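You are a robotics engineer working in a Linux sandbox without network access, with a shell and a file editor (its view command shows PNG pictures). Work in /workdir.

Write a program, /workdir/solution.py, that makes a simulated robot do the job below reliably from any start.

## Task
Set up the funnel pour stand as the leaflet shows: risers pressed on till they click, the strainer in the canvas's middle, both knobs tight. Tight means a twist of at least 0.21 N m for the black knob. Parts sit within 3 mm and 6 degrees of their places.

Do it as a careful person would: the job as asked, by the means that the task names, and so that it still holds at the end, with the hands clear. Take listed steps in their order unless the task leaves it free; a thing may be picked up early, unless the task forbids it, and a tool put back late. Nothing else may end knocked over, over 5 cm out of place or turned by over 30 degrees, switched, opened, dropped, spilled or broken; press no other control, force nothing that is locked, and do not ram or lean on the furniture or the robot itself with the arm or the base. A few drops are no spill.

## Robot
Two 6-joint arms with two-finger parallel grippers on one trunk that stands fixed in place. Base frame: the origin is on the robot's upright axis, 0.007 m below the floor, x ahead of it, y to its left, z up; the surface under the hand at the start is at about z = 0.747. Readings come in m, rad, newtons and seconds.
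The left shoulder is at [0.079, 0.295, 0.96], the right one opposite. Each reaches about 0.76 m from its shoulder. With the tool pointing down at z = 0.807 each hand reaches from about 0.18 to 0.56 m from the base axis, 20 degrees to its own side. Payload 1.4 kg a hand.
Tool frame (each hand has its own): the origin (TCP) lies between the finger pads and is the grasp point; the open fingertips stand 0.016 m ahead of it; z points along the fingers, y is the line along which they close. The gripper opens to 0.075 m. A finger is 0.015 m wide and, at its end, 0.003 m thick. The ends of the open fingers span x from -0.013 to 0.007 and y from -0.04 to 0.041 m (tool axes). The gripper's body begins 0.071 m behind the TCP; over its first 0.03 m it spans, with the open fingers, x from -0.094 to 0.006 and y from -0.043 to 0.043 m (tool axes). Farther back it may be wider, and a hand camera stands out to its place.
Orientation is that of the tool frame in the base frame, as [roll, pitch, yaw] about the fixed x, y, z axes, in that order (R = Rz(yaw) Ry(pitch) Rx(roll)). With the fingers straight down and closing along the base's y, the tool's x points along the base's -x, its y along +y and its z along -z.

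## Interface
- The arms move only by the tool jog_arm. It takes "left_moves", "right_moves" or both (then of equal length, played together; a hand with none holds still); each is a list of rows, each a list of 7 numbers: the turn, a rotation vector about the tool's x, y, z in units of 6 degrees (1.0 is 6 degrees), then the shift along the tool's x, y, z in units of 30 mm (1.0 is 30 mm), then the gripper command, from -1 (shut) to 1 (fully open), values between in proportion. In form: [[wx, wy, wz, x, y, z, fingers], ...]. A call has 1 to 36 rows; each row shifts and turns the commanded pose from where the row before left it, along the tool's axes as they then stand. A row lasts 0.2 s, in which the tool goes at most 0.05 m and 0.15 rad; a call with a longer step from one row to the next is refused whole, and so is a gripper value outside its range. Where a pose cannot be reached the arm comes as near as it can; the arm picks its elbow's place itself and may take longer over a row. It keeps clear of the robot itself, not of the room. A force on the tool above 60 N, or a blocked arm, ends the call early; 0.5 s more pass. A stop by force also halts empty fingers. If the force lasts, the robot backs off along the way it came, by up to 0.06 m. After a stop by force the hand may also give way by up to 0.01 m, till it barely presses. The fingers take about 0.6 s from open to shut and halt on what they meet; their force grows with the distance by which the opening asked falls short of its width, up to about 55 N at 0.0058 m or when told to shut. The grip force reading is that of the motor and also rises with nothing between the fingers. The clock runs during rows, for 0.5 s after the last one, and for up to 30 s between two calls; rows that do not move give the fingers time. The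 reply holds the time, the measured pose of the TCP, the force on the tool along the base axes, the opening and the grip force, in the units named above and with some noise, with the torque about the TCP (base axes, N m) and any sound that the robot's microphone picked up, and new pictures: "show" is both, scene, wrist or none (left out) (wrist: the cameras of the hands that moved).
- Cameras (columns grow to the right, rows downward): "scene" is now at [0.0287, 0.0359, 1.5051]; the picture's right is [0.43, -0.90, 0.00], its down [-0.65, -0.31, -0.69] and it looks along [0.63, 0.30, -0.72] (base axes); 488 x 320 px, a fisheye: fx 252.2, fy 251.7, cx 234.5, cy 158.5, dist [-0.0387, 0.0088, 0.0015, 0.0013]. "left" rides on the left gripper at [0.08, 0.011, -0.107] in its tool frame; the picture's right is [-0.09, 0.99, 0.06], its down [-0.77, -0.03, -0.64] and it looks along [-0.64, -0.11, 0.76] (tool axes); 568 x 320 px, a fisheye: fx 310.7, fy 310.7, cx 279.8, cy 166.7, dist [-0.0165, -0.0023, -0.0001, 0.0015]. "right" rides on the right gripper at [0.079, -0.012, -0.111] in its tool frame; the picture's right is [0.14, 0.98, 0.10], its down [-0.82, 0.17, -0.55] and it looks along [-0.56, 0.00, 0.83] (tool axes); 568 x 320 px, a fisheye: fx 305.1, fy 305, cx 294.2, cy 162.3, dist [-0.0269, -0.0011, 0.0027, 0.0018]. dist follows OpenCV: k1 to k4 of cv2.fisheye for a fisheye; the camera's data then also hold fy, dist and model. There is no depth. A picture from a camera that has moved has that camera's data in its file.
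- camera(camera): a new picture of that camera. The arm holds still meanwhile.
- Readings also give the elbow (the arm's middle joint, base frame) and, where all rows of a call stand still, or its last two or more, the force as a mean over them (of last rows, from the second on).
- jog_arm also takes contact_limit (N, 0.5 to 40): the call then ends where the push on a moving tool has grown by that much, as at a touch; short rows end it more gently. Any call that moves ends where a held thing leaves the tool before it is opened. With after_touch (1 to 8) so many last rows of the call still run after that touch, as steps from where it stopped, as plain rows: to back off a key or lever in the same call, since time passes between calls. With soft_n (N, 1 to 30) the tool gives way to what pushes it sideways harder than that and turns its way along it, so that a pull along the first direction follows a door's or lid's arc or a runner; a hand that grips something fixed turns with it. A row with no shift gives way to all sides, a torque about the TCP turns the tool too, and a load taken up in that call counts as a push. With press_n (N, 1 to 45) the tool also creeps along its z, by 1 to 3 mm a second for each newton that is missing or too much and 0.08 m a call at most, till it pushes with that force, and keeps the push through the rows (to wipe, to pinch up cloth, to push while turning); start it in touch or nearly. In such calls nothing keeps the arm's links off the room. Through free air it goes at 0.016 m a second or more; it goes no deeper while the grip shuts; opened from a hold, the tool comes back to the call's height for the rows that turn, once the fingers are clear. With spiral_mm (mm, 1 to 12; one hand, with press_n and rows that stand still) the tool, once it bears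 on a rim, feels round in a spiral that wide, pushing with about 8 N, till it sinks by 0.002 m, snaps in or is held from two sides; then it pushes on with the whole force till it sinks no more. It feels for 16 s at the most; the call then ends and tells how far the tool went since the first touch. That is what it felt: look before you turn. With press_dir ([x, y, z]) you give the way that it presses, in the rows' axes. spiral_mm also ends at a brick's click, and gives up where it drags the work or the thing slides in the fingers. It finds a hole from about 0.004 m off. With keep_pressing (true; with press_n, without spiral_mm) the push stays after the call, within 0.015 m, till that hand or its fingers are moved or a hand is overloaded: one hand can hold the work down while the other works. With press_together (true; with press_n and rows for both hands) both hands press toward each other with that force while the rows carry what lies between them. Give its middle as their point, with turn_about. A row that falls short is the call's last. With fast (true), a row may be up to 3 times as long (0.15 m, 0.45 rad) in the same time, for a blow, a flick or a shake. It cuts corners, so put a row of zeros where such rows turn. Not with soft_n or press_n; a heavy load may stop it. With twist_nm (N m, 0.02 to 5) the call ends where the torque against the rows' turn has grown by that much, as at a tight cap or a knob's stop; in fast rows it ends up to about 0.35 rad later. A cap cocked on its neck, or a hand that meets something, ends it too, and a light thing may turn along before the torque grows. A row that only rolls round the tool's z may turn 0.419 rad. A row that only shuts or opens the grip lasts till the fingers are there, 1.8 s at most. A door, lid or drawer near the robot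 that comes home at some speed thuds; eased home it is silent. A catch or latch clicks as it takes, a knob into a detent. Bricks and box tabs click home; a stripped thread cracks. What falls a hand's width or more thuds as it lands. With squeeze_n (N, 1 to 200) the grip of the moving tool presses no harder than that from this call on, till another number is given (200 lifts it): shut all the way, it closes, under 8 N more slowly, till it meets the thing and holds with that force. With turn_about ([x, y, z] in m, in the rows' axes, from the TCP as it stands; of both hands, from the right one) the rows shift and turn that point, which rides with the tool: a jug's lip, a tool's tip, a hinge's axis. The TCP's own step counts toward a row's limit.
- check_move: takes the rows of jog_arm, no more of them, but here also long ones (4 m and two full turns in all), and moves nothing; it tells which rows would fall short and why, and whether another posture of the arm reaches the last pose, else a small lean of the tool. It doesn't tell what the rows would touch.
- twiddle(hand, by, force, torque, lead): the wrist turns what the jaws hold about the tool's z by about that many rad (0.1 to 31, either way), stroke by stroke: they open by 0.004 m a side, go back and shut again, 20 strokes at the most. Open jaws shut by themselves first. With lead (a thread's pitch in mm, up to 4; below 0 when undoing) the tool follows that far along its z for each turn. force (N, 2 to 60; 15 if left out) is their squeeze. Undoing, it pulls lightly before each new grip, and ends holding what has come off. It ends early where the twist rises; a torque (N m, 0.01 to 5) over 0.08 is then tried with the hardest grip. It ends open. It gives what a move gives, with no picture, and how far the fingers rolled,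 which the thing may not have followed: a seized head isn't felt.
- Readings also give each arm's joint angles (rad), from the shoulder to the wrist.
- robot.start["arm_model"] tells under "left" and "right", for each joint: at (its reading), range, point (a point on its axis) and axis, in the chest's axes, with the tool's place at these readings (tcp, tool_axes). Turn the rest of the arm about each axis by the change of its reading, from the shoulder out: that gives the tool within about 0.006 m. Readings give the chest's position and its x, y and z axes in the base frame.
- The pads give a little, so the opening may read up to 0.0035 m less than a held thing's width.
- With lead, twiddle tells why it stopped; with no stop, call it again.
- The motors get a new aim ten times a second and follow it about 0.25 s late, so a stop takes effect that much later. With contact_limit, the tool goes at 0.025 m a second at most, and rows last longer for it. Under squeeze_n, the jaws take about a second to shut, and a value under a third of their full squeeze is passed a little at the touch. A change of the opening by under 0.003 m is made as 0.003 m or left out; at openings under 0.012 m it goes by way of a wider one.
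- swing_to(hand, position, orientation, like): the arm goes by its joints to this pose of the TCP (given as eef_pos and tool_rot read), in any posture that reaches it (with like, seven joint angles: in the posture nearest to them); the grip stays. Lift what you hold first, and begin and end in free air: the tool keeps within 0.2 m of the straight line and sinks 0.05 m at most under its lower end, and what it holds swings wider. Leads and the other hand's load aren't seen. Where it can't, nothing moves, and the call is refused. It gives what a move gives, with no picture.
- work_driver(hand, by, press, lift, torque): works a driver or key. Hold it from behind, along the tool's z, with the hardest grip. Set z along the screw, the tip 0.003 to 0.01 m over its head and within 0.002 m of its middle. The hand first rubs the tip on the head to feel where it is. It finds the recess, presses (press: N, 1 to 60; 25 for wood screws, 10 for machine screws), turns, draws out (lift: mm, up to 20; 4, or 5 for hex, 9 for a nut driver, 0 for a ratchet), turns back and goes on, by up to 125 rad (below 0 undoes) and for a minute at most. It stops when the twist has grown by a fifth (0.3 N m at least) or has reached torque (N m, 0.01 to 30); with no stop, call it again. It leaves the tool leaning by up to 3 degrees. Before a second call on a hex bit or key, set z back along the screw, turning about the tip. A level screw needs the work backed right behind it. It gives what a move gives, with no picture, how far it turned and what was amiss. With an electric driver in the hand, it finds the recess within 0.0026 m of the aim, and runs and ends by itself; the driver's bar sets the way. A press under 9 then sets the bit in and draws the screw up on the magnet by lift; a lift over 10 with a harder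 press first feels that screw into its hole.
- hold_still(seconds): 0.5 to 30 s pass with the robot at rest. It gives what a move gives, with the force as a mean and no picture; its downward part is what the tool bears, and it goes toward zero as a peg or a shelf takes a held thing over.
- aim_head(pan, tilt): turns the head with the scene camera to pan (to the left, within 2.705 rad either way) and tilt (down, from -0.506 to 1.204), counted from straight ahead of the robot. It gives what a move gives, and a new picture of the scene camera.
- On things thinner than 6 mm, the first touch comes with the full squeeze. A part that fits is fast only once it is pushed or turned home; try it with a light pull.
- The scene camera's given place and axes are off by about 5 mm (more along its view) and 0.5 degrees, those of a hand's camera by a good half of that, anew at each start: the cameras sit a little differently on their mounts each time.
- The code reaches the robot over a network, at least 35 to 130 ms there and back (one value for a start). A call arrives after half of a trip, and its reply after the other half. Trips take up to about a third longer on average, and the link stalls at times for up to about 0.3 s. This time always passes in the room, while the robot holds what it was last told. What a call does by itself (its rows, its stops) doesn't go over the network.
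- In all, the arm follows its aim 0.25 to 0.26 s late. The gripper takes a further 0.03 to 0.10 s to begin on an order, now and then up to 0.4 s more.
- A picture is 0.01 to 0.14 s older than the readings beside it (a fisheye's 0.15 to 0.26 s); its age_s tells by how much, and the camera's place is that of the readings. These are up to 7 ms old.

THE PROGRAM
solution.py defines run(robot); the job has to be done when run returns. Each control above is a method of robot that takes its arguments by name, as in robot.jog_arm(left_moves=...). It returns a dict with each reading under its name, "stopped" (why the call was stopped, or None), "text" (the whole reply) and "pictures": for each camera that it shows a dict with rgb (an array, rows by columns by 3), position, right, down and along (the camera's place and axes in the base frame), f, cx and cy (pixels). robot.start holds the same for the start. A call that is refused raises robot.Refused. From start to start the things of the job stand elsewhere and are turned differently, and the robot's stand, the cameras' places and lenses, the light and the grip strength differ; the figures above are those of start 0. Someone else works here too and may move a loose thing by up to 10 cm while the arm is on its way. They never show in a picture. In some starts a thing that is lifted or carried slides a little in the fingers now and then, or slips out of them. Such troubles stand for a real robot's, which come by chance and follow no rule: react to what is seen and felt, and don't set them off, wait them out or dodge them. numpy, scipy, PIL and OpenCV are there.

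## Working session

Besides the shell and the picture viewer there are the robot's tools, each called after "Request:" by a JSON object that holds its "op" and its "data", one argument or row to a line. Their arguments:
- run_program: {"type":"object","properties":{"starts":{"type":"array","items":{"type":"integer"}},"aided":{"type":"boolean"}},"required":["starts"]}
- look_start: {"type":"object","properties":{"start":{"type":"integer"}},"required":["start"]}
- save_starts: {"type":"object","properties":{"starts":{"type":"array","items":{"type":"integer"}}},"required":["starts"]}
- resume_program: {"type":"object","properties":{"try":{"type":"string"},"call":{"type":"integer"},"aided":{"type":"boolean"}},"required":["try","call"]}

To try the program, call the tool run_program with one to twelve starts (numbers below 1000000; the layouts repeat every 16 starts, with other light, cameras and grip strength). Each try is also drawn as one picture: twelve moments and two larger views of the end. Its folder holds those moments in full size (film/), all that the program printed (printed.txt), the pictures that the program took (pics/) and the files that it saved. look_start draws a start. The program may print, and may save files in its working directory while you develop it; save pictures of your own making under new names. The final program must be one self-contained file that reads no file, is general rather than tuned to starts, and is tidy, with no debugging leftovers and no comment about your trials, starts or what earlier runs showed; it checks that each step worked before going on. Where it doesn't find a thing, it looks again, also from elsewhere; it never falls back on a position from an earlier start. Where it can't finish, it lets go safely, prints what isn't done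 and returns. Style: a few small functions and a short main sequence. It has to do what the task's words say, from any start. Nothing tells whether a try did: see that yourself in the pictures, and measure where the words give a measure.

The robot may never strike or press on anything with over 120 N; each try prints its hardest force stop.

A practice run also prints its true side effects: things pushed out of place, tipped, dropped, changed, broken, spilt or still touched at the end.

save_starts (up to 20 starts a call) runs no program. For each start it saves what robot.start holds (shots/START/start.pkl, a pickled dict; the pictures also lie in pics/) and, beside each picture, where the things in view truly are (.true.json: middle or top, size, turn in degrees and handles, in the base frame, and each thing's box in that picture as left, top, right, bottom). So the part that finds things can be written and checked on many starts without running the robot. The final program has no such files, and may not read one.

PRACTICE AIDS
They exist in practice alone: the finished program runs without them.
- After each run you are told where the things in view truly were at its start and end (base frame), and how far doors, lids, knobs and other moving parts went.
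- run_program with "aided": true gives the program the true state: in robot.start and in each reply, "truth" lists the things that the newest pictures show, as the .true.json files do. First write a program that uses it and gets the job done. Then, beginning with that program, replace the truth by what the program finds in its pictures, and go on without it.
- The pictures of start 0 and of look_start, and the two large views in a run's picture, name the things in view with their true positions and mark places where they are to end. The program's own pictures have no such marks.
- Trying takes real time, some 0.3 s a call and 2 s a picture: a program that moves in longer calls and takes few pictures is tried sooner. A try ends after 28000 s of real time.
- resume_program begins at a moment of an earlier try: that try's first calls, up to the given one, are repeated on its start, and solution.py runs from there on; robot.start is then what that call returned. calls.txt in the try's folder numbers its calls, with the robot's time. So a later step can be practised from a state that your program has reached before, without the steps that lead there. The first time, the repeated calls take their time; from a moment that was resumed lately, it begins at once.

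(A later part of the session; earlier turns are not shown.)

```bash
cd /workdir && cat src/e_bench.py src/f_plan.py
```

```text
# ---------------------------------------------------------------- the bench

FOUND, SURE = 0.32, 0.45  # the lowest scores that count as a sighting, and as a sure one
FLOORS = {PAN: PAN_FLOOR * MM, CANVAS: 17 * MM}


class Thing:
    def __init__(self, name, kind, colour):
        self.name, self.kind, self.colour = name, kind, colour
        self.pose = self.origin = None
        self.seen = self.placed = self.perched = self.badly_held = False
        self.wound, self.twists = 0.0, []

    @property
    def centre(self):
        return apply(self.pose, self.kind.shape.centre)


class Bench:
    """The table, what is on it and the two arms that work there."""

    def __init__(self, robot):
        self.robot, self.table, self.top, self.head_error = robot, 0.74, None, np.eye(4)
        self.things = [Thing(*entry) for entry in KIT]
        self.pan, = self.named("drip pan")
        self.setbacks, self.clicked, self.latest, self.loose_knob, self.doubts = 0, False, None, None, []
        self.arms = [Arm(robot, name, self) for name in ("right", "left")]

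    @property
    def holder(self):
        return next((arm for arm in self.arms if arm.held), None)

    @property
    def placed(self):
        return [thing for thing in self.things if thing.placed]

    def stand(self, *shells):
        """The pan's fittings and all that is placed on them, as one shape."""
        return joined([(thing.kind.detail, inv(self.pan.pose) @ thing.pose) for thing in self.placed], shells)

    def named(self, name):
        return [thing for thing in self.things if thing.name == name]

    def obstacles(self, *ignored):
        return [(TRUNK, UPRIGHT)] + [(t.kind.body, t.pose) for t in self.things if t not in ignored and t.pose is not None]

    def wobbly(self, *ignored):
        """The funnels that stand on their spouts."""
        return [(shape, pose) for shape, pose in self.obstacles(*ignored, *self.placed) if shape is FUNNEL.body and pose[2, 2] > 0.9]

    def cover(self, *ignored):
        return self.obstacles(*ignored, *self.named("support"))

    def move(self, thing, pose):
        """Notes a thing's new pose; the pan and what is placed on it go together."""
        if thing.placed:
            step = pose @ inv(thing.pose)
            for other in self.things:
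                other.pose = step @ other.pose if other.placed else other.pose
        thing.pose = pose

    def level(self, point):
        """The height of what lies under a point: the table, the pan's floor or the canvas on its risers."""
        floors = [t.pose[2, 3] + FLOORS[t.kind] for t in self.things if t.placed and t.kind in FLOORS
                  and (abs(apply(inv(t.pose), point)[:2]) < t.kind.shape.half[:2]).all()]
        return max(floors, default=self.table)

    def search(self, view, thing, middle, span):
        view.others = self.cover(thing)
        level = self.table if max(span) > 0.15 else self.level(middle)
        score, pose = search(view, thing, np.r_[middle[:2], level], span)
        if pose is not None:
            pose = stud_first(view, thing, pose)
            pose[2, 3] += max(level - thing.kind.shape.bottom(pose), 0)
        return score, pose

    def use(self, arm):
        """Gets every other arm out of the way; the one that came last goes first."""
        for other in sorted(self.arms, key=lambda other: other is not self.latest):
            if other is not arm and not other.away:
                other.travel(other.parked)
        return arm

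    def look_down(self, y):
        """The head's picture of the table around a line straight ahead, y to the left."""
        view = View(self.robot.aim_head(pan=1.8 * y, tilt=1.0)["pictures"]["scene"])
        view.pose, view.blockers = self.head_error @ view.pose, [(TRUNK, shift(-0.012 * X)), *self.arms[0].body, *self.arms[1].body]
        return view

    def look_at(self, point, far, choice=0):
        """A hand's picture of a point; each choice looks from another side."""
        options = [(cost + 2 * arm.away, arm, q)
                   for arm in self.arms for q, cost in zip(*arm.outlooks(point, far, (0.4, 0.55, 0.1)[choice]))]
        if not options:
            raise Trouble("no hand can look there")
        for _ in range(choice + 1):
            _, arm, q = min(options, key=lambda option: option[0])
            options = [option for option in options if option[1] is not arm or norm(option[2] - q) > 1.0] or options
        arm.opening = arm.opening if arm.held else OPEN
        self.use(arm).travel(q)
        return arm.look()


def survey(bench, things):
    """Finds things with the head's camera."""
    bench.use(None)
    views = {y: bench.look_down(y) for y in (0.25, -0.25)}
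    for thing in things:
        x, depth = (0.78, 0.15) if thing.kind is LEAFLET else (0.49, 0.32)
        found = [(*bench.search(view, thing, (x, y), (depth, 0.32)), view) for y, view in views.items()]
        score, pose, view = max(found, key=lambda entry: entry[0])
        if thing is bench.pan:
            stripe = np.linspace((-0.05, -0.093, 0.018), (0.05, -0.093, 0.018), 9)
            pose = max(pose, pose @ spin(Z, np.pi), key=lambda p: tint(view.sample(view.rgb, view.project(apply(p, stripe))))[:, 0].mean())
        bench.move(thing, pose)
        log("survey", thing.name, score, thing.centre, thing.pose[:3, 2])
    return views


def survey_stand(bench):
    """Looks with the head whether the stand has been moved, and if so, where to."""
    bench.use(None)
    last, shape = shift(*bench.pan.pose[:2, 3], bench.table) @ heading(bench.pan.pose), bench.stand(PAN_RIM)
    view = bench.look_down(last[1, 3])
    view.others = bench.cover(*bench.placed)
    guesses = [pose for _, pose in sweep(view, shape, last @ spin(Z, np.arange(-45, 46, 3) * DEG), (0.12, 0.12), lambda points: 1 + 0 * points[..., 0])]
    pose, score = best_of(track(view, shape, guess, RESTING, 6) for guess in (last, *guesses))
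    moved = score > FOUND and norm(gap(last, pose) * [1, 1, 0, 0, 0, 0.15]) > 0.012
    log("stand", score, track(view, shape, last, RESTING, 6)[1], gap(last, pose) * 1000, moved)
    bench.move(bench.pan, shift(*pose[:2, 3], bench.table) @ heading(pose) if moved else last)
    return moved


def review(bench, view, thing):
    """Brings the poses of a thing's loose neighbours up to date."""
    for other in bench.things:
        if other.pose is not None and not other.placed and other is not thing and other.kind is not TRESTLE:
            if other.kind.body.distance(apply(inv(other.pose), thing.centre[None]))[0] < 0.1 + thing.kind.shape.radius / 2:
                if other.kind is LEAFLET:
                    view.others = bench.cover(other)
                    pose, score = track(view, LEAFLET.shape, other.pose, RESTING[:5] + [0.02], 20, (0.015, 0.015, 0, 0, 0, 0))
                elif view.shows(other.centre[None]).all():
                    score, pose = bench.search(view, other, other.centre, [0.06 if other.kind is FUNNEL else 0.025] * 2)
                else:
                    continue
                log("  review", other.name, score, pose is not None and (apply(pose, other.kind.shape.centre) - other.centre) * 1000)
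                if score > FOUND + 0.05:
                    other.pose, other.seen = pose, True


def hunt(bench, thing):
    """Looks the table over with the hands' cameras, and takes what is most like the thing."""
    last = bench.pan.centre if thing.pose is None else thing.centre
    spots = [np.array([x, bench.pan.centre[1] + y, bench.table]) for x in (0.34, 0.62) for y in (-0.42, -0.22, 0, 0.28)]
    best = 0.0
    for spot in sorted(spots, key=lambda spot: norm(spot - last)):
        score, pose = bench.search(bench.look_at(spot, 0.32), thing, spot, (0.17, 0.17))
        log("hunt", thing.name, spot, score, pose is not None and pose[:3, 3])
        if score > best:
            best, thing.pose = max((best, thing.pose), (score - 0.05 * (norm(pose[:3, 3] - last) > 0.15), pose), key=lambda found: found[0])
        if best > SURE:
            break


def locate(bench, thing, rounds=3, sure=SURE):
    """Finds a loose thing from close by; where it is gone, looks for it all over. Tells whether it is found."""
    for attempt in range(rounds):
        if attempt or thing.pose is None:
            hunt(bench, thing)
        for choice in range(3):
            before = thing.centre
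            view = bench.look_at(before, 0.23 + 0.4 * thing.kind.shape.radius, choice)
            review(bench, view, thing)
            score, pose = bench.search(view, thing, before, (0.025, 0.025))
            if score < SURE:
                score, pose = max((score, pose), bench.search(view, thing, before, (0.12, 0.12)), key=lambda found: found[0])
            log("locate", thing.name, score, pose is not None and ((apply(pose, thing.kind.shape.centre) - before) * 1000, pose[:3, 2]))
            confirmed = choice and score > FOUND - 0.04 and norm(apply(pose, thing.kind.shape.centre) - before) < 6 * MM
            if score > FOUND or confirmed:
                thing.pose = pose
                if norm(thing.centre - before) < 0.035 and (score > sure - 0.03 * choice or attempt or confirmed and thing.kind is FUNNEL):
                    return True
            elif choice:
                break
    thing.pose = None
    return False


def sight_pan(bench, view):
    guess, slack = bench.pan.pose, [0.02] * 3 + [0.1] * 3
    rough = best_of(fit([view], PAN.shape, move @ guess, slack, widths=(8, 5, 2.5, 1.3)) for move in slide(view, PAN.shape, guess, 44, 3))
    return fit([view], PAN_DETAIL, rough[0], slack, widths=(3, 2, 1.3))


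def calibrate(bench):
    """Finds each arm's joint errors, its camera's seat and the pan's pose from pictures of the pan."""
    first, sightings = bench.pan.pose, []
    spread = np.r_[0.008, 0.008, 0.008, 0.01, np.tile([0.015, 0.015, 0.012, 0.05, 0.03, 0.06, 0.007, 0.007, 0.007], 2)]

    def misfit(x):
        values = x * spread
        bench.pan.pose = nudged(first, np.r_[values[:3], 0, 0, values[3]])
        bench.arms[0].error, bench.arms[1].error = values[4:13], values[13:]
        return np.concatenate([x] + [weight @ gap(arm.frames(q)[2] @ arm.mount @ seen, bench.pan.pose) for arm, q, seen, weight in sightings])

    x = np.zeros(len(spread))
    for arm in bench.arms:
        choices, cost = bench.use(arm).outlooks(bench.pan.centre, 0.29)
        apart, views = np.full(len(choices), 2.0), []
        while len(views) < 8 and sum(s[0] is arm for s in sightings) < 5:
            goal = choices[np.argmax(apart - 0.3 * cost)]
            apart = np.minimum(apart, norm(choices - goal, axis=1))
            arm.travel(goal)
            view = arm.look()
            pose, score, info = sight_pan(bench, view)
            if score > 0.45:
                noise = 4 * inv(info + np.eye(6)) + np.diag([0.8 * MM] * 3 + [0.3 * DEG] * 3) ** 2
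                sightings.append((arm, arm.q, inv(view.pose) @ pose, np.linalg.cholesky(inv(noise)).T))
            log("sight", arm.name, score, gap(pose, bench.pan.pose) * 1000)
            view.pose, view.blockers = arm.given_mount, []
            views.append(view)
            seat = fit(views, finger_outline(OPEN), np.eye(4), [0.003] * 3 + [0.004] * 3, widths=(12, 8, 5, 2.5, 1.3))[0]
            arm.mount = inv(seat) @ arm.given_mount
            x = least_squares(misfit, x).x
            misfit(x)
            bench.table = bench.pan.pose[2, 3]
        if sum(s[0] is arm for s in sightings) < 3:
            return False
    log("calibrated", x, misfit(x)[len(x):].std(), bench.pan.pose[:3, 3])
    return True


def take_stock(bench):
    """Finds everything, and ties arms and cameras to the pan, which has to lie still meanwhile."""
    for _ in range(4):
        for thing in bench.things:
            thing.pose = None
        survey(bench, bench.things)
        seen = bench.pan.pose
        if calibrate(bench):
            known = bench.pan.pose
            survey(bench, [bench.pan])
            if norm(gap(seen, bench.pan.pose)[:2]) < 0.012:
                break
    else:
        raise Trouble("the hands' cameras don't find the drip pan")
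    bench.head_error = shift(gap(seen, known)[:3])
    for thing in bench.things:
        thing.pose = bench.head_error @ thing.pose
        thing.pose[2, 3] = bench.table + min(thing.kind.rests, key=lambda rest: abs(rest[2, 2] - thing.pose[2, 2]))[2, 3]
    bench.pan.pose, bench.pan.seen, bench.pan.placed = known, True, True
    for thing in bench.things:
        if not thing.seen and thing.kind.grips is not None:
            locate(bench, thing, 2)
    for name, kind in ("canvas", REST), ("bridge", TRESTLE):
        part, = bench.named(name)
        if part.pose is None:
            raise Trouble("the %s isn't to be found" % name)
        bench.things.append(Thing("support", kind, WOOD))
        bench.things[-1].pose = part.pose @ inv(part.kind.rests[0])
    sides = ConvexHull([t.centre[:2] for t in bench.things if t.pose is not None]).equations
    spots = np.mgrid[0.2:0.7:0.02, -0.6:0.6:0.02, 1:2].reshape(3, -1).T
    spots = spots[(spots @ sides.T).max(axis=1) < 0] * [1, 1, bench.table]
    bench.top = spots[BRIDGE.shape.distance(apply(inv(part.pose), spots)) > 0.045, :2]


# ---------------------------------------------------------------- choosing how to hold and pass a part

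BACK, LIFT = 0.04, 0.04
PASS_COST = 6.0
PINCHES = np.concatenate([spin(Z, yaw * DEG) @ grips([(0, 0, 4)], np.arange(-60, 61, 2.5), depth, (0, -15, 15))
                          for yaw in range(0, 360, 10) for depth in (11, 14)])
RAKES = np.array([spin(Z, yaw * DEG) @ spin(Y, tilt * DEG) @ DOWN @ spin(Z, roll * DEG) @ shift(-0.016 * Z)
                  for yaw in range(-16, 17, 4) for tilt in range(-70, -20, 2) for roll in range(-90, 91, 10)])
SIGHT_LINE = np.linspace((0.06, 0, -0.11), (0.016, 0, -0.022), 5)  # from the camera to a part, as the hand comes near


def handholds(arm, thing, pose, turns, grips, upright=2.0, sways=()):
    """For each grip on a thing at a pose: the lowest cost over the thing's turns, and that tool pose."""
    tools = pose @ turns[:, None] @ grips
    cost = upright * (1 + tools[..., 2, 2]) + 8 * tools[..., 2, 1] ** 2 + 40 * (1 - turns[:, None, 2, 2])
    cost[(tools[..., 2, 2] > 0.01) | (tools[..., 2, :] @ [-0.04, 0, -0.08, 1] < arm.bench.table + 0.03)] = np.inf
    opening = np.broadcast_to(np.minimum(thing.kind.width(grips) + thing.kind.spare, OPEN), cost.shape)
    swayed = [pose @ (turns @ sway)[:, None] @ grips for sway in sways]
    for moved in tools, tools @ shift(-BACK * Z), shift(LIFT * Z) @ tools, *swayed:
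        fine = np.isfinite(cost)
        cost[fine] += arm.effort(moved[fine], opening[fine], thing) * (1 if moved is tools else 0.4)
    fine = np.isfinite(cost)
    cost[fine] += (6 + 3 * arm.bench.setbacks) * (distance(arm.bench.cover(thing), apply(tools[fine], SIGHT_LINE), 0.01).min(axis=1) < 5 * MM)
    return cost.min(axis=0), tools[cost.argmin(axis=0), np.arange(len(grips))]


def blindness(kind, grips):
    """A cost for grips with which the hand's camera doesn't look down on the upright part's foot."""
    x, _, z = (apply(inv(grips), kind.foot[None])[:, 0] - [0.08, 0, -0.11]).T
    aside = np.maximum(abs(np.arctan2(-x, z) - 35 * DEG) - 15 * DEG, 0)
    flat = np.maximum(np.arccos(grips[:, 2, :3] @ [0.57, 0, -0.82]) - 42 * DEG, 0)
    return np.where(aside < 12 * DEG, 50 * aside ** 2 + 25 * flat ** 3, np.inf)


def awkwardness(bench, thing):
    if thing.pose is None:
        return np.inf
    return min(handholds(arm, thing, thing.pose, thing.kind.spins, thing.kind.grips)[0].min() for arm in bench.arms)


def pinches(bench, thing):
    """The handiest of all fingertip grips on a thing, for when no proper grip reaches it."""
    places = apply(thing.pose, np.outer([0.012, 0.065, 0.115], Z)) if thing.kind is POST else [thing.centre]
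    tips = np.concatenate([inv(thing.pose) @ shift(place) @ PINCHES for place in places])
    tips = tips[thing.kind.width(tips) < thing.kind.width(tips).min() + 0.012]
    cost = np.minimum(*(handholds(arm, thing, thing.pose, UPRIGHT[None], tips)[0] for arm in bench.arms))
    return tips[np.argsort(cost)[:min(5, (cost < 35).sum())]]


def free_spots(bench, thing):
    """Resting poses for a thing on clear parts of the table, well apart."""
    shape, spots = thing.kind.shape, np.insert(bench.top, 2, bench.table + 0.01, axis=1)
    worth = distance(bench.obstacles(thing), spots, shape.radius + 0.05) - 0.1 * abs(spots[:, 0] - 0.4) - 0.03 * abs(spots[:, 1])
    ways = [spin(Z, yaw * DEG) @ rest for rest in thing.kind.steady for yaw in range(0, 30 if rest is UPRIGHT else 360, 30)]
    poses = []
    for _ in range(12):
        spot = spots[worth.argmax()] - 0.01 * Z
        worth[norm(spots - spot, axis=1) < 0.07] = -np.inf
        poses += [shift(spot) @ way for way in ways]
    poses = np.reshape(poses, (-1, 4, 4))
    return poses[distance(bench.obstacles(thing), apply(poses, shape.points[::5]), 0.02).min(axis=1) > 0.016]


def plan(bench, thing, goal):
    """The first leg of the easiest way to the goal: arm, grip, the tool's pose for it, the thing's next pose and whether that is the goal."""
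    def both(poses, turns, **options):
        found = [handholds(arm, thing, pose, turns, grips, **options) for pose in poses for arm in bench.arms]
        return [np.reshape(x, (len(poses), 2, *x[0].shape)) for x in zip(*found)]

    kind, holder = thing.kind, bench.holder
    extra = [inv(holder.hold)] if holder else pinches(bench, thing) if thing.badly_held else []
    off_trestle = kind is BRIDGE and thing.pose[2, 3] < bench.table + 7 * MM
    grips = np.array([*(shift(3.5 * MM * off_trestle * Z) @ kind.grips), *extra])
    (take,), (grasps,) = both(thing.pose[None], kind.spins)
    take += bench.setbacks * np.random.default_rng(bench.setbacks).random(take.shape)  # a retry takes another grip
    if holder:
        take[:], take[bench.arms.index(holder), norm((grips - grips[-1]) * [1, 1, 1, 15], axis=(1, 2)) < 0.07] = np.inf, 0
    put, tools = both(goal[None], kind.spins, upright=60.0 if kind is RISER else 2.0, sways=kind.sways)
    put += blindness(kind, grips)
    if thing.badly_held and len(kind.steady):
        put[..., len(kind.grips):] = np.inf
    spots = free_spots(bench, thing)
    if (take + put).min() > take.min() + put.min() + PASS_COST and len(spots):
        retake, (drop, drop_tools) = both(spots, kind.spins)[0], both(spots, kind.drops)
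        retake[..., len(kind.grips):] = np.inf
        tools = np.concatenate([tools, drop_tools])
        for _ in range(3):
            onward = (retake + put.min(axis=0)).min(axis=(1, 2), keepdims=True)
            put = np.concatenate([put[:1], drop + onward + PASS_COST])
    spot, arm, grip = np.unravel_index((take + put).argmin(), put.shape)
    log("plan", thing.name, "take", take.min(axis=1), "put", put[0].min(axis=1), "total", (take + put).min(), "spot", spot, "arm", arm, "grip", grip,
        take[arm, grip], grasps[arm, grip][:3, 2], tools[spot, arm, grip][:3, 2], tools[spot, arm, grip][:3, 3])
    if not np.isfinite((take + put).min()):
        raise Trouble("no hand can bring the %s to its place" % thing.name)
    return bench.arms[arm], grips[grip], grasps[arm, grip], tools[spot, arm, grip] @ inv(grips[grip]), spot == 0
```

```bash
cd /workdir && cat src/g_hands.py src/i_main.py
```

```text
# ---------------------------------------------------------------- taking, carrying and letting go

TOO_LOW = 8 * MM  # a part that sinks so far below its seat has missed it
STANDING = [0.01, 0.01, 0.004, 0.008, 0.008, 0.03]  # how far the stand may differ from where it was last seen


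def refit(arm, thing, reach):
    def behind_cover(sink):
        view.others = [(shape, shift(-sink * Z) @ pose) for shape, pose in arm.bench.cover(thing)]
        return track(view, thing.kind.shape, thing.pose, RESTING, reach)

    view = arm.look()
    pose, score = behind_cover(0)
    if score < FOUND:  # what stands in front may hide less than it is thought to
        pose, score = best_of([(pose, score), behind_cover(0.016)])
    log("refit", thing.name, score, gap(thing.pose, pose) * 1000)
    if score < FOUND - 0.025 * min(arm.bench.setbacks + (reach < 20), 3):
        raise Trouble("the %s isn't where it was seen" % thing.name)
    thing.pose = stud_first(view, thing, pose)
    if thing.pose is not pose:
        raise Trouble("the post lies the other way round")
    return view


def feel_table(arm, thing, approach, view):
    """Touches the table beside a thing, and moves the thing's pose along the line of sight onto that level."""
    shape = thing.kind.shape
    arm.touch(thing.pose @ approach, 0.02)
    rise = finger_outline(arm.opening).bottom(arm.tool) - shape.bottom(thing.pose)
    log("table", rise * 1000, (finger_outline(arm.opening).bottom(arm.tool) - arm.bench.table) * 1000)
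    sight = view.pose[:3, 3] - thing.centre
    thing.pose = fit([view], shape, shift(rise * sight / sight[2]) @ thing.pose, np.multiply(RESTING, [1, 1, 0.1, 0.5, 0.5, 1]))[0]


def pick(arm, thing, grip, grasp):
    """Closes in on a thing by sight, grips it and lifts it."""
    kind, bottom = thing.kind, thing.kind.shape.bottom(thing.pose)
    thing.pose, thing.perched = nearest(thing.pose @ kind.turns, grasp @ inv(grip)), False
    approach, arm.opening = inv(thing.pose) @ grasp, min(kind.width(grip) + kind.spare, OPEN)
    arm.bench.use(arm).travel(arm.joints(grasp @ shift(-BACK * Z)), thing)
    for reach, steps in (40, (0.034, 0.028)), (12, (0.018, 0.01)):
        view = refit(arm, thing, reach)
        for back in steps:
            arm.move(thing.pose @ approach @ shift(-back * Z))
    if finger_outline(arm.opening).bottom(grasp) - 7 * MM < bottom < arm.bench.table + 0.01 and grasp[2, 0] > -0.65 and kind is not BRIDGE:
        feel_table(arm, thing, approach, view)
    arm.settle(thing.pose @ approach)
    miss = gap(UPRIGHT, inv(arm.tool) @ thing.pose @ approach)
    log("at grasp", miss * 1000)
    if norm(miss[:3]) > 0.016:
        raise Trouble("the hand doesn't get to the %s" % thing.name)
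    arm.grip(0, kind.squeeze)
    log("gripped", kind.width(grip), arm.width)
    if not (0.01 if thing.badly_held else kind.width(grip) - 0.007) < arm.width < kind.width(grip) + kind.spare - 0.009:
        raise Trouble("the fingers missed the %s" % thing.name)
    arm.held, arm.hold = thing, nudged(UPRIGHT, miss * [1, 0, 1, 0, 1, 0]) @ inv(grip)
    thing.origin = arm.tool @ arm.hold
    arm.move(shift(LIFT * Z) @ thing.pose @ approach)


def rake(bench, thing):
    """Draws a thing that no grip reaches nearer, with the shut fingertips laid over its far edge."""
    def drawn(tools):
        tips = tools @ shift(0.016 * Z)
        tips[..., :3, :3] = turn(0.15 * np.cross(Z, out))[:3, :3] @ tips[..., :3, :3]
        return shift(-0.045 * out) @ tips @ shift(-0.016 * Z)

    arm, half = bench.arms[int(thing.centre[1] > 0)], thing.kind.shape.half
    out = arm.outward(thing.centre)
    reaches = np.concatenate([frame(out, np.cross(Z, out), Z, k * half[0] * out + 0.8 * half[2] * Z) @ RAKES for k in (1.5, 1.1, 0.5)])
    tools = shift(thing.centre) @ reaches
    stops = tools, shift(0.03 * Z) @ tools, drawn(tools), shift(LIFT * Z) @ drawn(tools)
    cost = np.repeat([0, 5, 15], len(RAKES)) + 5 * tools[:, 2, 2] + sum(arm.effort(T, 0, thing) for T in stops)
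    best = reaches[cost.argmin()]
    log("rake", cost.min(), cost.argmin() // len(RAKES), best[:3, 2], best[:3, 0], arm.joints(shift(thing.centre) @ best))
    if not np.isfinite(cost.min()):
        raise Trouble("no hand reaches the %s" % thing.name)
    arm.opening = 0.03
    bench.use(arm).travel(arm.joints(shift(thing.centre + 0.03 * Z) @ best), thing)
    refit(arm, thing, 40)
    arm.grip(0, 10)
    arm.settle(shift(thing.centre + 0.012 * Z) @ best, 2 * NEAR)
    arm.touch(shift(thing.centre) @ best, half[2])
    arm.move(drawn(arm.tool), 0.006)
    arm.move(shift(LIFT * Z) @ arm.tool)
    thing.pose = shift(-0.035 * out) @ thing.pose
    log("raked", rel(thing))


def let_go(arm):
    """Takes the load off the arm, opens a little and draws back."""
    arm.push(arm.q)
    thing, arm.held = arm.held, None
    thing.pose = arm.tool @ arm.hold
    arm.grip(arm.width + 0.014)
    arm.move(arm.tool @ shift(-BACK * Z))


def set_down(arm, pose):
    arm.bench.use(arm).travel(arm.joints(shift(LIFT * Z) @ pose @ inv(arm.hold)))
    arm.look()
    arm.move(shift(0.012 * Z) @ pose @ inv(arm.hold))
    arm.touch(pose @ inv(arm.hold), 0.02)
    let_go(arm)


def find_stand(bench, view, wide):
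    """The pan's pose in a hand's picture, going by all that is placed on it, and a score."""
    last, view.others = bench.pan.pose, bench.cover(*bench.placed)
    level = shift(*last[:2, 3], bench.table if wide else last[2, 3]) @ heading(last)
    pose, score = track(view, bench.stand(), level, STANDING, 12, (0.014 * wide, 0.014 * wide, 0, 0, 0, 0))
    log("anchor", score, gap(level, pose) * 1000)
    return pose, score


def watch(arm):
    """Brings the other hand's camera to where it sees the held part across the holding hand's line of sight."""
    def penalty(sights):
        alongside, swivel_hidden = (sights @ own) ** 4, np.maximum(0.55 - abs(sights @ arm.tool[:3, 1]), 0) ** 2
        return 8 * alongside * (thing.kind is not CANVAS) + 25 * swivel_hidden * (thing.kind is POST)

    thing, helper, view = arm.held, arm.other, arm.other.view
    shape, foot = thing.kind.shape, apply(thing.pose, thing.kind.foot)
    own = unit(foot - apply(arm.tool, arm.mount[:3, 3]))
    q, cost = helper.outlooks(thing.centre - 0.02 * Z, 0.24 + 0.5 * shape.radius, 0.7, penalty)
    apart = clearance(helper.balls(q, OPEN), arm.body, 0.1).min(axis=1) > 0.06 + 0.015 * (arm.bench.setbacks % 2)
    q, cost = np.vstack([q[apart][:80], helper.parked]), np.r_[cost[apart][:80], 100]
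    points = apply(thing.pose, shape.points[::1 + len(shape.points) // 40])
    for i, tool in enumerate(helper.frames(q)[2]):
        view.pose, view.blockers, view.others = tool @ helper.mount, hand_blockers(tool, OPEN) + arm.body, arm.bench.cover(thing)
        cost[i] += 8 * np.average(~view.shows(points), weights=1 / (0.03 + norm(points - foot, axis=1)))
    log("watch", len(q), cost.argmin(), cost.min(), cost[0], unit(foot - apply(helper.frames(q[cost.argmin()])[2], helper.mount[:3, 3])) @ arm.tool[:3, 1])
    helper.opening = OPEN
    helper.travel(q[min(np.argsort(cost)[:8], key=lambda i: cost[i] + 3 * helper.way_to(q[i])[0])])


def swivelled(hold, angle):
    return shift(0.01 * Z) @ spin(Y, angle) @ shift(-0.01 * Z) @ hold


def find_held(arm, view, swivel):
    """The pose and score of the held part in the other hand's picture; it may have swivelled in the fingers by so many degrees."""
    view.others = arm.bench.cover(arm.held)
    slack = (np.kron(np.eye(2), arm.tool[:3, :3]) * [0.005, 0.005, 0.005, 0.012, 0.03, 0.012]).T
    fits = [(*track(view, arm.held.kind.shape, arm.tool @ swivelled(arm.hold, degrees * DEG), slack, 14), degrees)
            for degrees in range(-swivel, swivel + 1, 3)]
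    return best_of((pose, score - 0.003 * min(abs(degrees), 9)) for pose, score, degrees in fits)


def sight(arm, wide=False):
    """Finds how the held part stands to the stand. One camera leaves the depth open, so both hands' lines of sight are crossed.

    Tells whether the other hand saw the part."""
    def cross_in(view, pan, part, doubt):
        place, eye = apply(inv(pan), np.array([apply(part, kind.foot), view.pose[:3, 3]]))
        places.append(place)
        weights.append(inv(np.eye(3) + 50 * np.outer(unit(place - eye), unit(place - eye)) + pan[:3, :3].T @ doubt @ pan[:3, :3]))
        foot = np.linalg.solve(sum(weights), sum(w @ p for w, p in zip(weights, places)))
        bench.move(bench.pan, shift(apply(arm.tool @ arm.hold, kind.foot)) @ bearing @ shift(-foot))
        log("   cross", place * 1000, unit(place - eye), (foot - place) @ weights[-1] @ (foot - place) * 1e6, rel(arm.held))

    bench, kind, axes, places, weights = arm.bench, arm.held.kind, arm.tool[:3, :3], [], []
    view = arm.other.look()
    pan, found = find_stand(bench, view, wide)
    part, score = find_held(arm, view, kind.swivel)
    if score < FOUND < found:
        swung = find_held(arm, view, 5 * kind.swivel)
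        part, score = swung if swung[1] > SURE else (part, score)
    log("side", score, gap(arm.hold, inv(arm.tool) @ part) * 1000)
    if min(found, score) > FOUND:
        arm.hold = swivelled(arm.hold, rotvec(heading(pan) @ inv(pan) @ part @ inv(arm.held.pose)) @ axes[:, 1])
        bearing = heading(arm.tool @ arm.hold @ inv(part) @ pan)
        cross_in(view, pan, part, 0 * axes)
    crossed, slip = bool(places), gap(arm.hold, inv(arm.tool) @ part) * [1, 0, 1, 0, 0, 0]
    view = arm.look(nudged(arm.hold, slip)) if crossed and norm(slip) > 0.01 else arm.look()
    pan, found = find_stand(bench, view, wide and not crossed)
    if found > FOUND:
        bearing = bearing if crossed else heading(pan)
        cross_in(view, pan, arm.held.pose, (kind is CANVAS) * axes * [30, 0, 30] @ axes.T)
    if not places:
        raise Trouble("the stand isn't where it was seen")
    return crossed


def over(arm, seat, height=0.0):
    """The tool's pose that has the held part at a height over a seat on the stand."""
    return arm.bench.pan.pose @ shift(height * Z) @ seat @ inv(arm.hold)


def off_seat(arm, seat):
    foot = shift(arm.held.kind.foot)
    return gap(seat @ foot, inv(arm.bench.pan.pose) @ arm.tool @ arm.hold @ foot)


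def line_up(arm, seat, height):
    """Brings the held part to a height over its seat, steering by sight."""
    arm.travel(arm.joints(over(arm, seat, height + 0.015)))
    watch(arm)
    for attempt in range(5):
        sight(arm, attempt == 0)
        miss = off_seat(arm, seat)
        log("line", miss * 1000)
        if attempt and norm(miss[:2]) < 0.002 + attempt * MM and miss[2] < height + 0.008:
            return
        arm.settle(over(arm, seat, height), NEAR * [1.5, 1.5, 2, 0.7, 0.7, 1])
    raise Trouble("the %s doesn't get over its place" % arm.held.name)


def tap(arm, seat, offset=(0, 0, 0)):
    """Lowers the held part toward its seat. Returns the height at which it bears."""
    arm.touch(shift(offset) @ over(arm, seat), TOO_LOW)
    log("felt", np.multiply(offset, 1000), off_seat(arm, seat) * 1000, rel(arm.held))
    return off_seat(arm, seat)[2]


def is_seated(bench, thing, seat):
    """Looks whether a part that was let go sits in its place; if it sits close by, notes where."""
    seat = nearest(seat @ thing.kind.turns, inv(bench.pan.pose) @ thing.pose)
    shape, thing.pose, thing.placed = thing.kind.detail, bench.pan.pose @ seat, False
    for choice in range(3):
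        view = bench.look_at(thing.centre, 0.18 + 0.7 * shape.radius, choice)
        pan, found = find_stand(bench, view, True)
        if found < FOUND:
            continue
        bench.move(bench.pan, pan)
        view.others, place = bench.cover(thing), pan @ seat
        exact = fit([view], shape, place, [0.4 * MM] * 3 + [0.003] * 3, widths=(2, 1.3))[1]
        pose, score = track(view, shape, place, [0.01, 0.01, 0.002, 0.02, 0.02, 0.002 if thing.kind.sides == ROUND else 0.1], 20)
        worst = norm(apply(pose, shape.corners) - apply(place, shape.corners), axis=1).max()
        log("check", thing.name, exact, score, worst * 1000, gap(place, pose) * 1000, rel(thing))
        if score > FOUND and (norm(gap(place, pose)[:2]) > 1.8 * MM if thing.kind is STRAINER else worst > 6 * MM and score > exact + 0.1):
            thing.pose, thing.perched = pose, True
            return False
        if score > FOUND:
            return True
    return False


# ---------------------------------------------------------------- the job

def bring(bench, thing, seat):
    """Gets a thing into a hand that can take it to its seat. Returns that arm and the seat, turned to suit it."""
    for passes in range(7):
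        if not bench.holder:
            if not (thing.perched or locate(bench, thing, sure=FOUND if passes else SURE)):
                raise Trouble("the %s isn't to be found" % thing.name)
            thing.badly_held = awkwardness(bench, thing) > 20
            if thing.centre[0] > 0.45 and awkwardness(bench, thing) > 45 and not len(pinches(bench, thing)):
                rake(bench, thing)
                continue
            arm, grip, grasp, _, _ = plan(bench, thing, bench.pan.pose @ seat)
            pick(arm, thing, grip, grasp)
        bench.holder.look()
        arm, _, _, pose, last = plan(bench, thing, bench.pan.pose @ seat)
        if last:
            snap(bench, "holding " + thing.name)
            return arm, inv(bench.pan.pose) @ pose
        set_down(arm, pose)
    raise Trouble("no good hold on the %s" % thing.name)


def recover(bench, put_back):
    """After a setback: gets the hands clear and finds the stand anew."""
    for arm in bench.arms:
        if not arm.away:
            arm.relax()
            if arm.held and (arm.opening or arm.width < 0.008):
                arm.held.pose, arm.held = arm.tool @ arm.hold, None
            if not (arm.held or arm.opening):
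                arm.grip(arm.width + 0.014)
            arm.move(shift(0.03 * Z) @ arm.tool if arm.held else arm.tool @ shift(-BACK * Z))
    if bench.holder and put_back:
        set_down(bench.holder, bench.holder.held.origin)
    survey_stand(bench)


def install(bench, name, seat, fasten):
    """Puts a part of that name on a seat, and starts over after each setback."""
    thing = bench.holder and bench.holder.held
    for bench.setbacks in range(8):
        try:
            if bench.setbacks and not thing.perched:
                recover(bench, bench.setbacks % 2 == 0 and thing.kind is not CANVAS)
            if not (bench.holder or thing and thing.perched):
                thing = min((t for t in bench.named(name) if not t.placed), key=lambda t: awkwardness(bench, t))
            arm, turned = bring(bench, thing, seat)
            bench.clicked = False
            fasten(arm, turned)
            let_go(arm)
            if thing.kind is KNOB or thing.kind is RISER and bench.clicked or is_seated(bench, thing, seat):
                if thing.kind is RISER and not bench.clicked:
                    bench.doubts.append("a riser stands on its peg, but didn't click")
                thing.pose, thing.placed = nearest(bench.pan.pose @ seat @ thing.kind.turns, thing.pose), True
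                log("DONE", name, rel(thing))
                snap(bench, name)
                return
        except (Trouble, bench.robot.Refused) as trouble:
            log("SETBACK", name, trouble)
    raise Trouble("the %s isn't in its place" % name)


def finish_knobs(bench):
    for bench.setbacks in range(5):
        with suppress(Trouble, bench.robot.Refused):
            if bench.setbacks:
                log("SETBACK", "first knob")
                recover(bench, False)
            if bench.loose_knob:
                tighten_first_knob(bench)
            return
    raise Trouble("a knob isn't tight")


def run(robot):
    bench = unsnap(robot) if robot.start["clock"] > 5 else Bench(robot)
    STATE["bench"] = bench
    try:
        if not bench.pan.placed:
            take_stock(bench)
            snap(bench, "calibrated")
        for name, places, fasten in STEPS:
            for place in sorted(np.multiply(places, MM), key=lambda place: -apply(bench.pan.pose, place)[0]):
                if not any(t.placed and norm(apply(bench.pan.pose, place) - t.pose[:3, 3]) < 0.01 for t in bench.named(name)):
                    install(bench, name, shift(place), fasten)
            finish_knobs(bench)
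        print("Not finished: %s." % "; ".join(bench.doubts) if bench.doubts else "The stand is set up.")
    except (Failure, robot.Refused, ValueError) as failure:
        print("Not finished: %s. Not in place: %s." % (failure, ", ".join(t.name for t in bench.things if t.kind.grips is not None and not t.placed)))
        with suppress(Failure, robot.Refused):
            recover(bench, True)
    with suppress(Failure, robot.Refused):
        bench.use(None)
```

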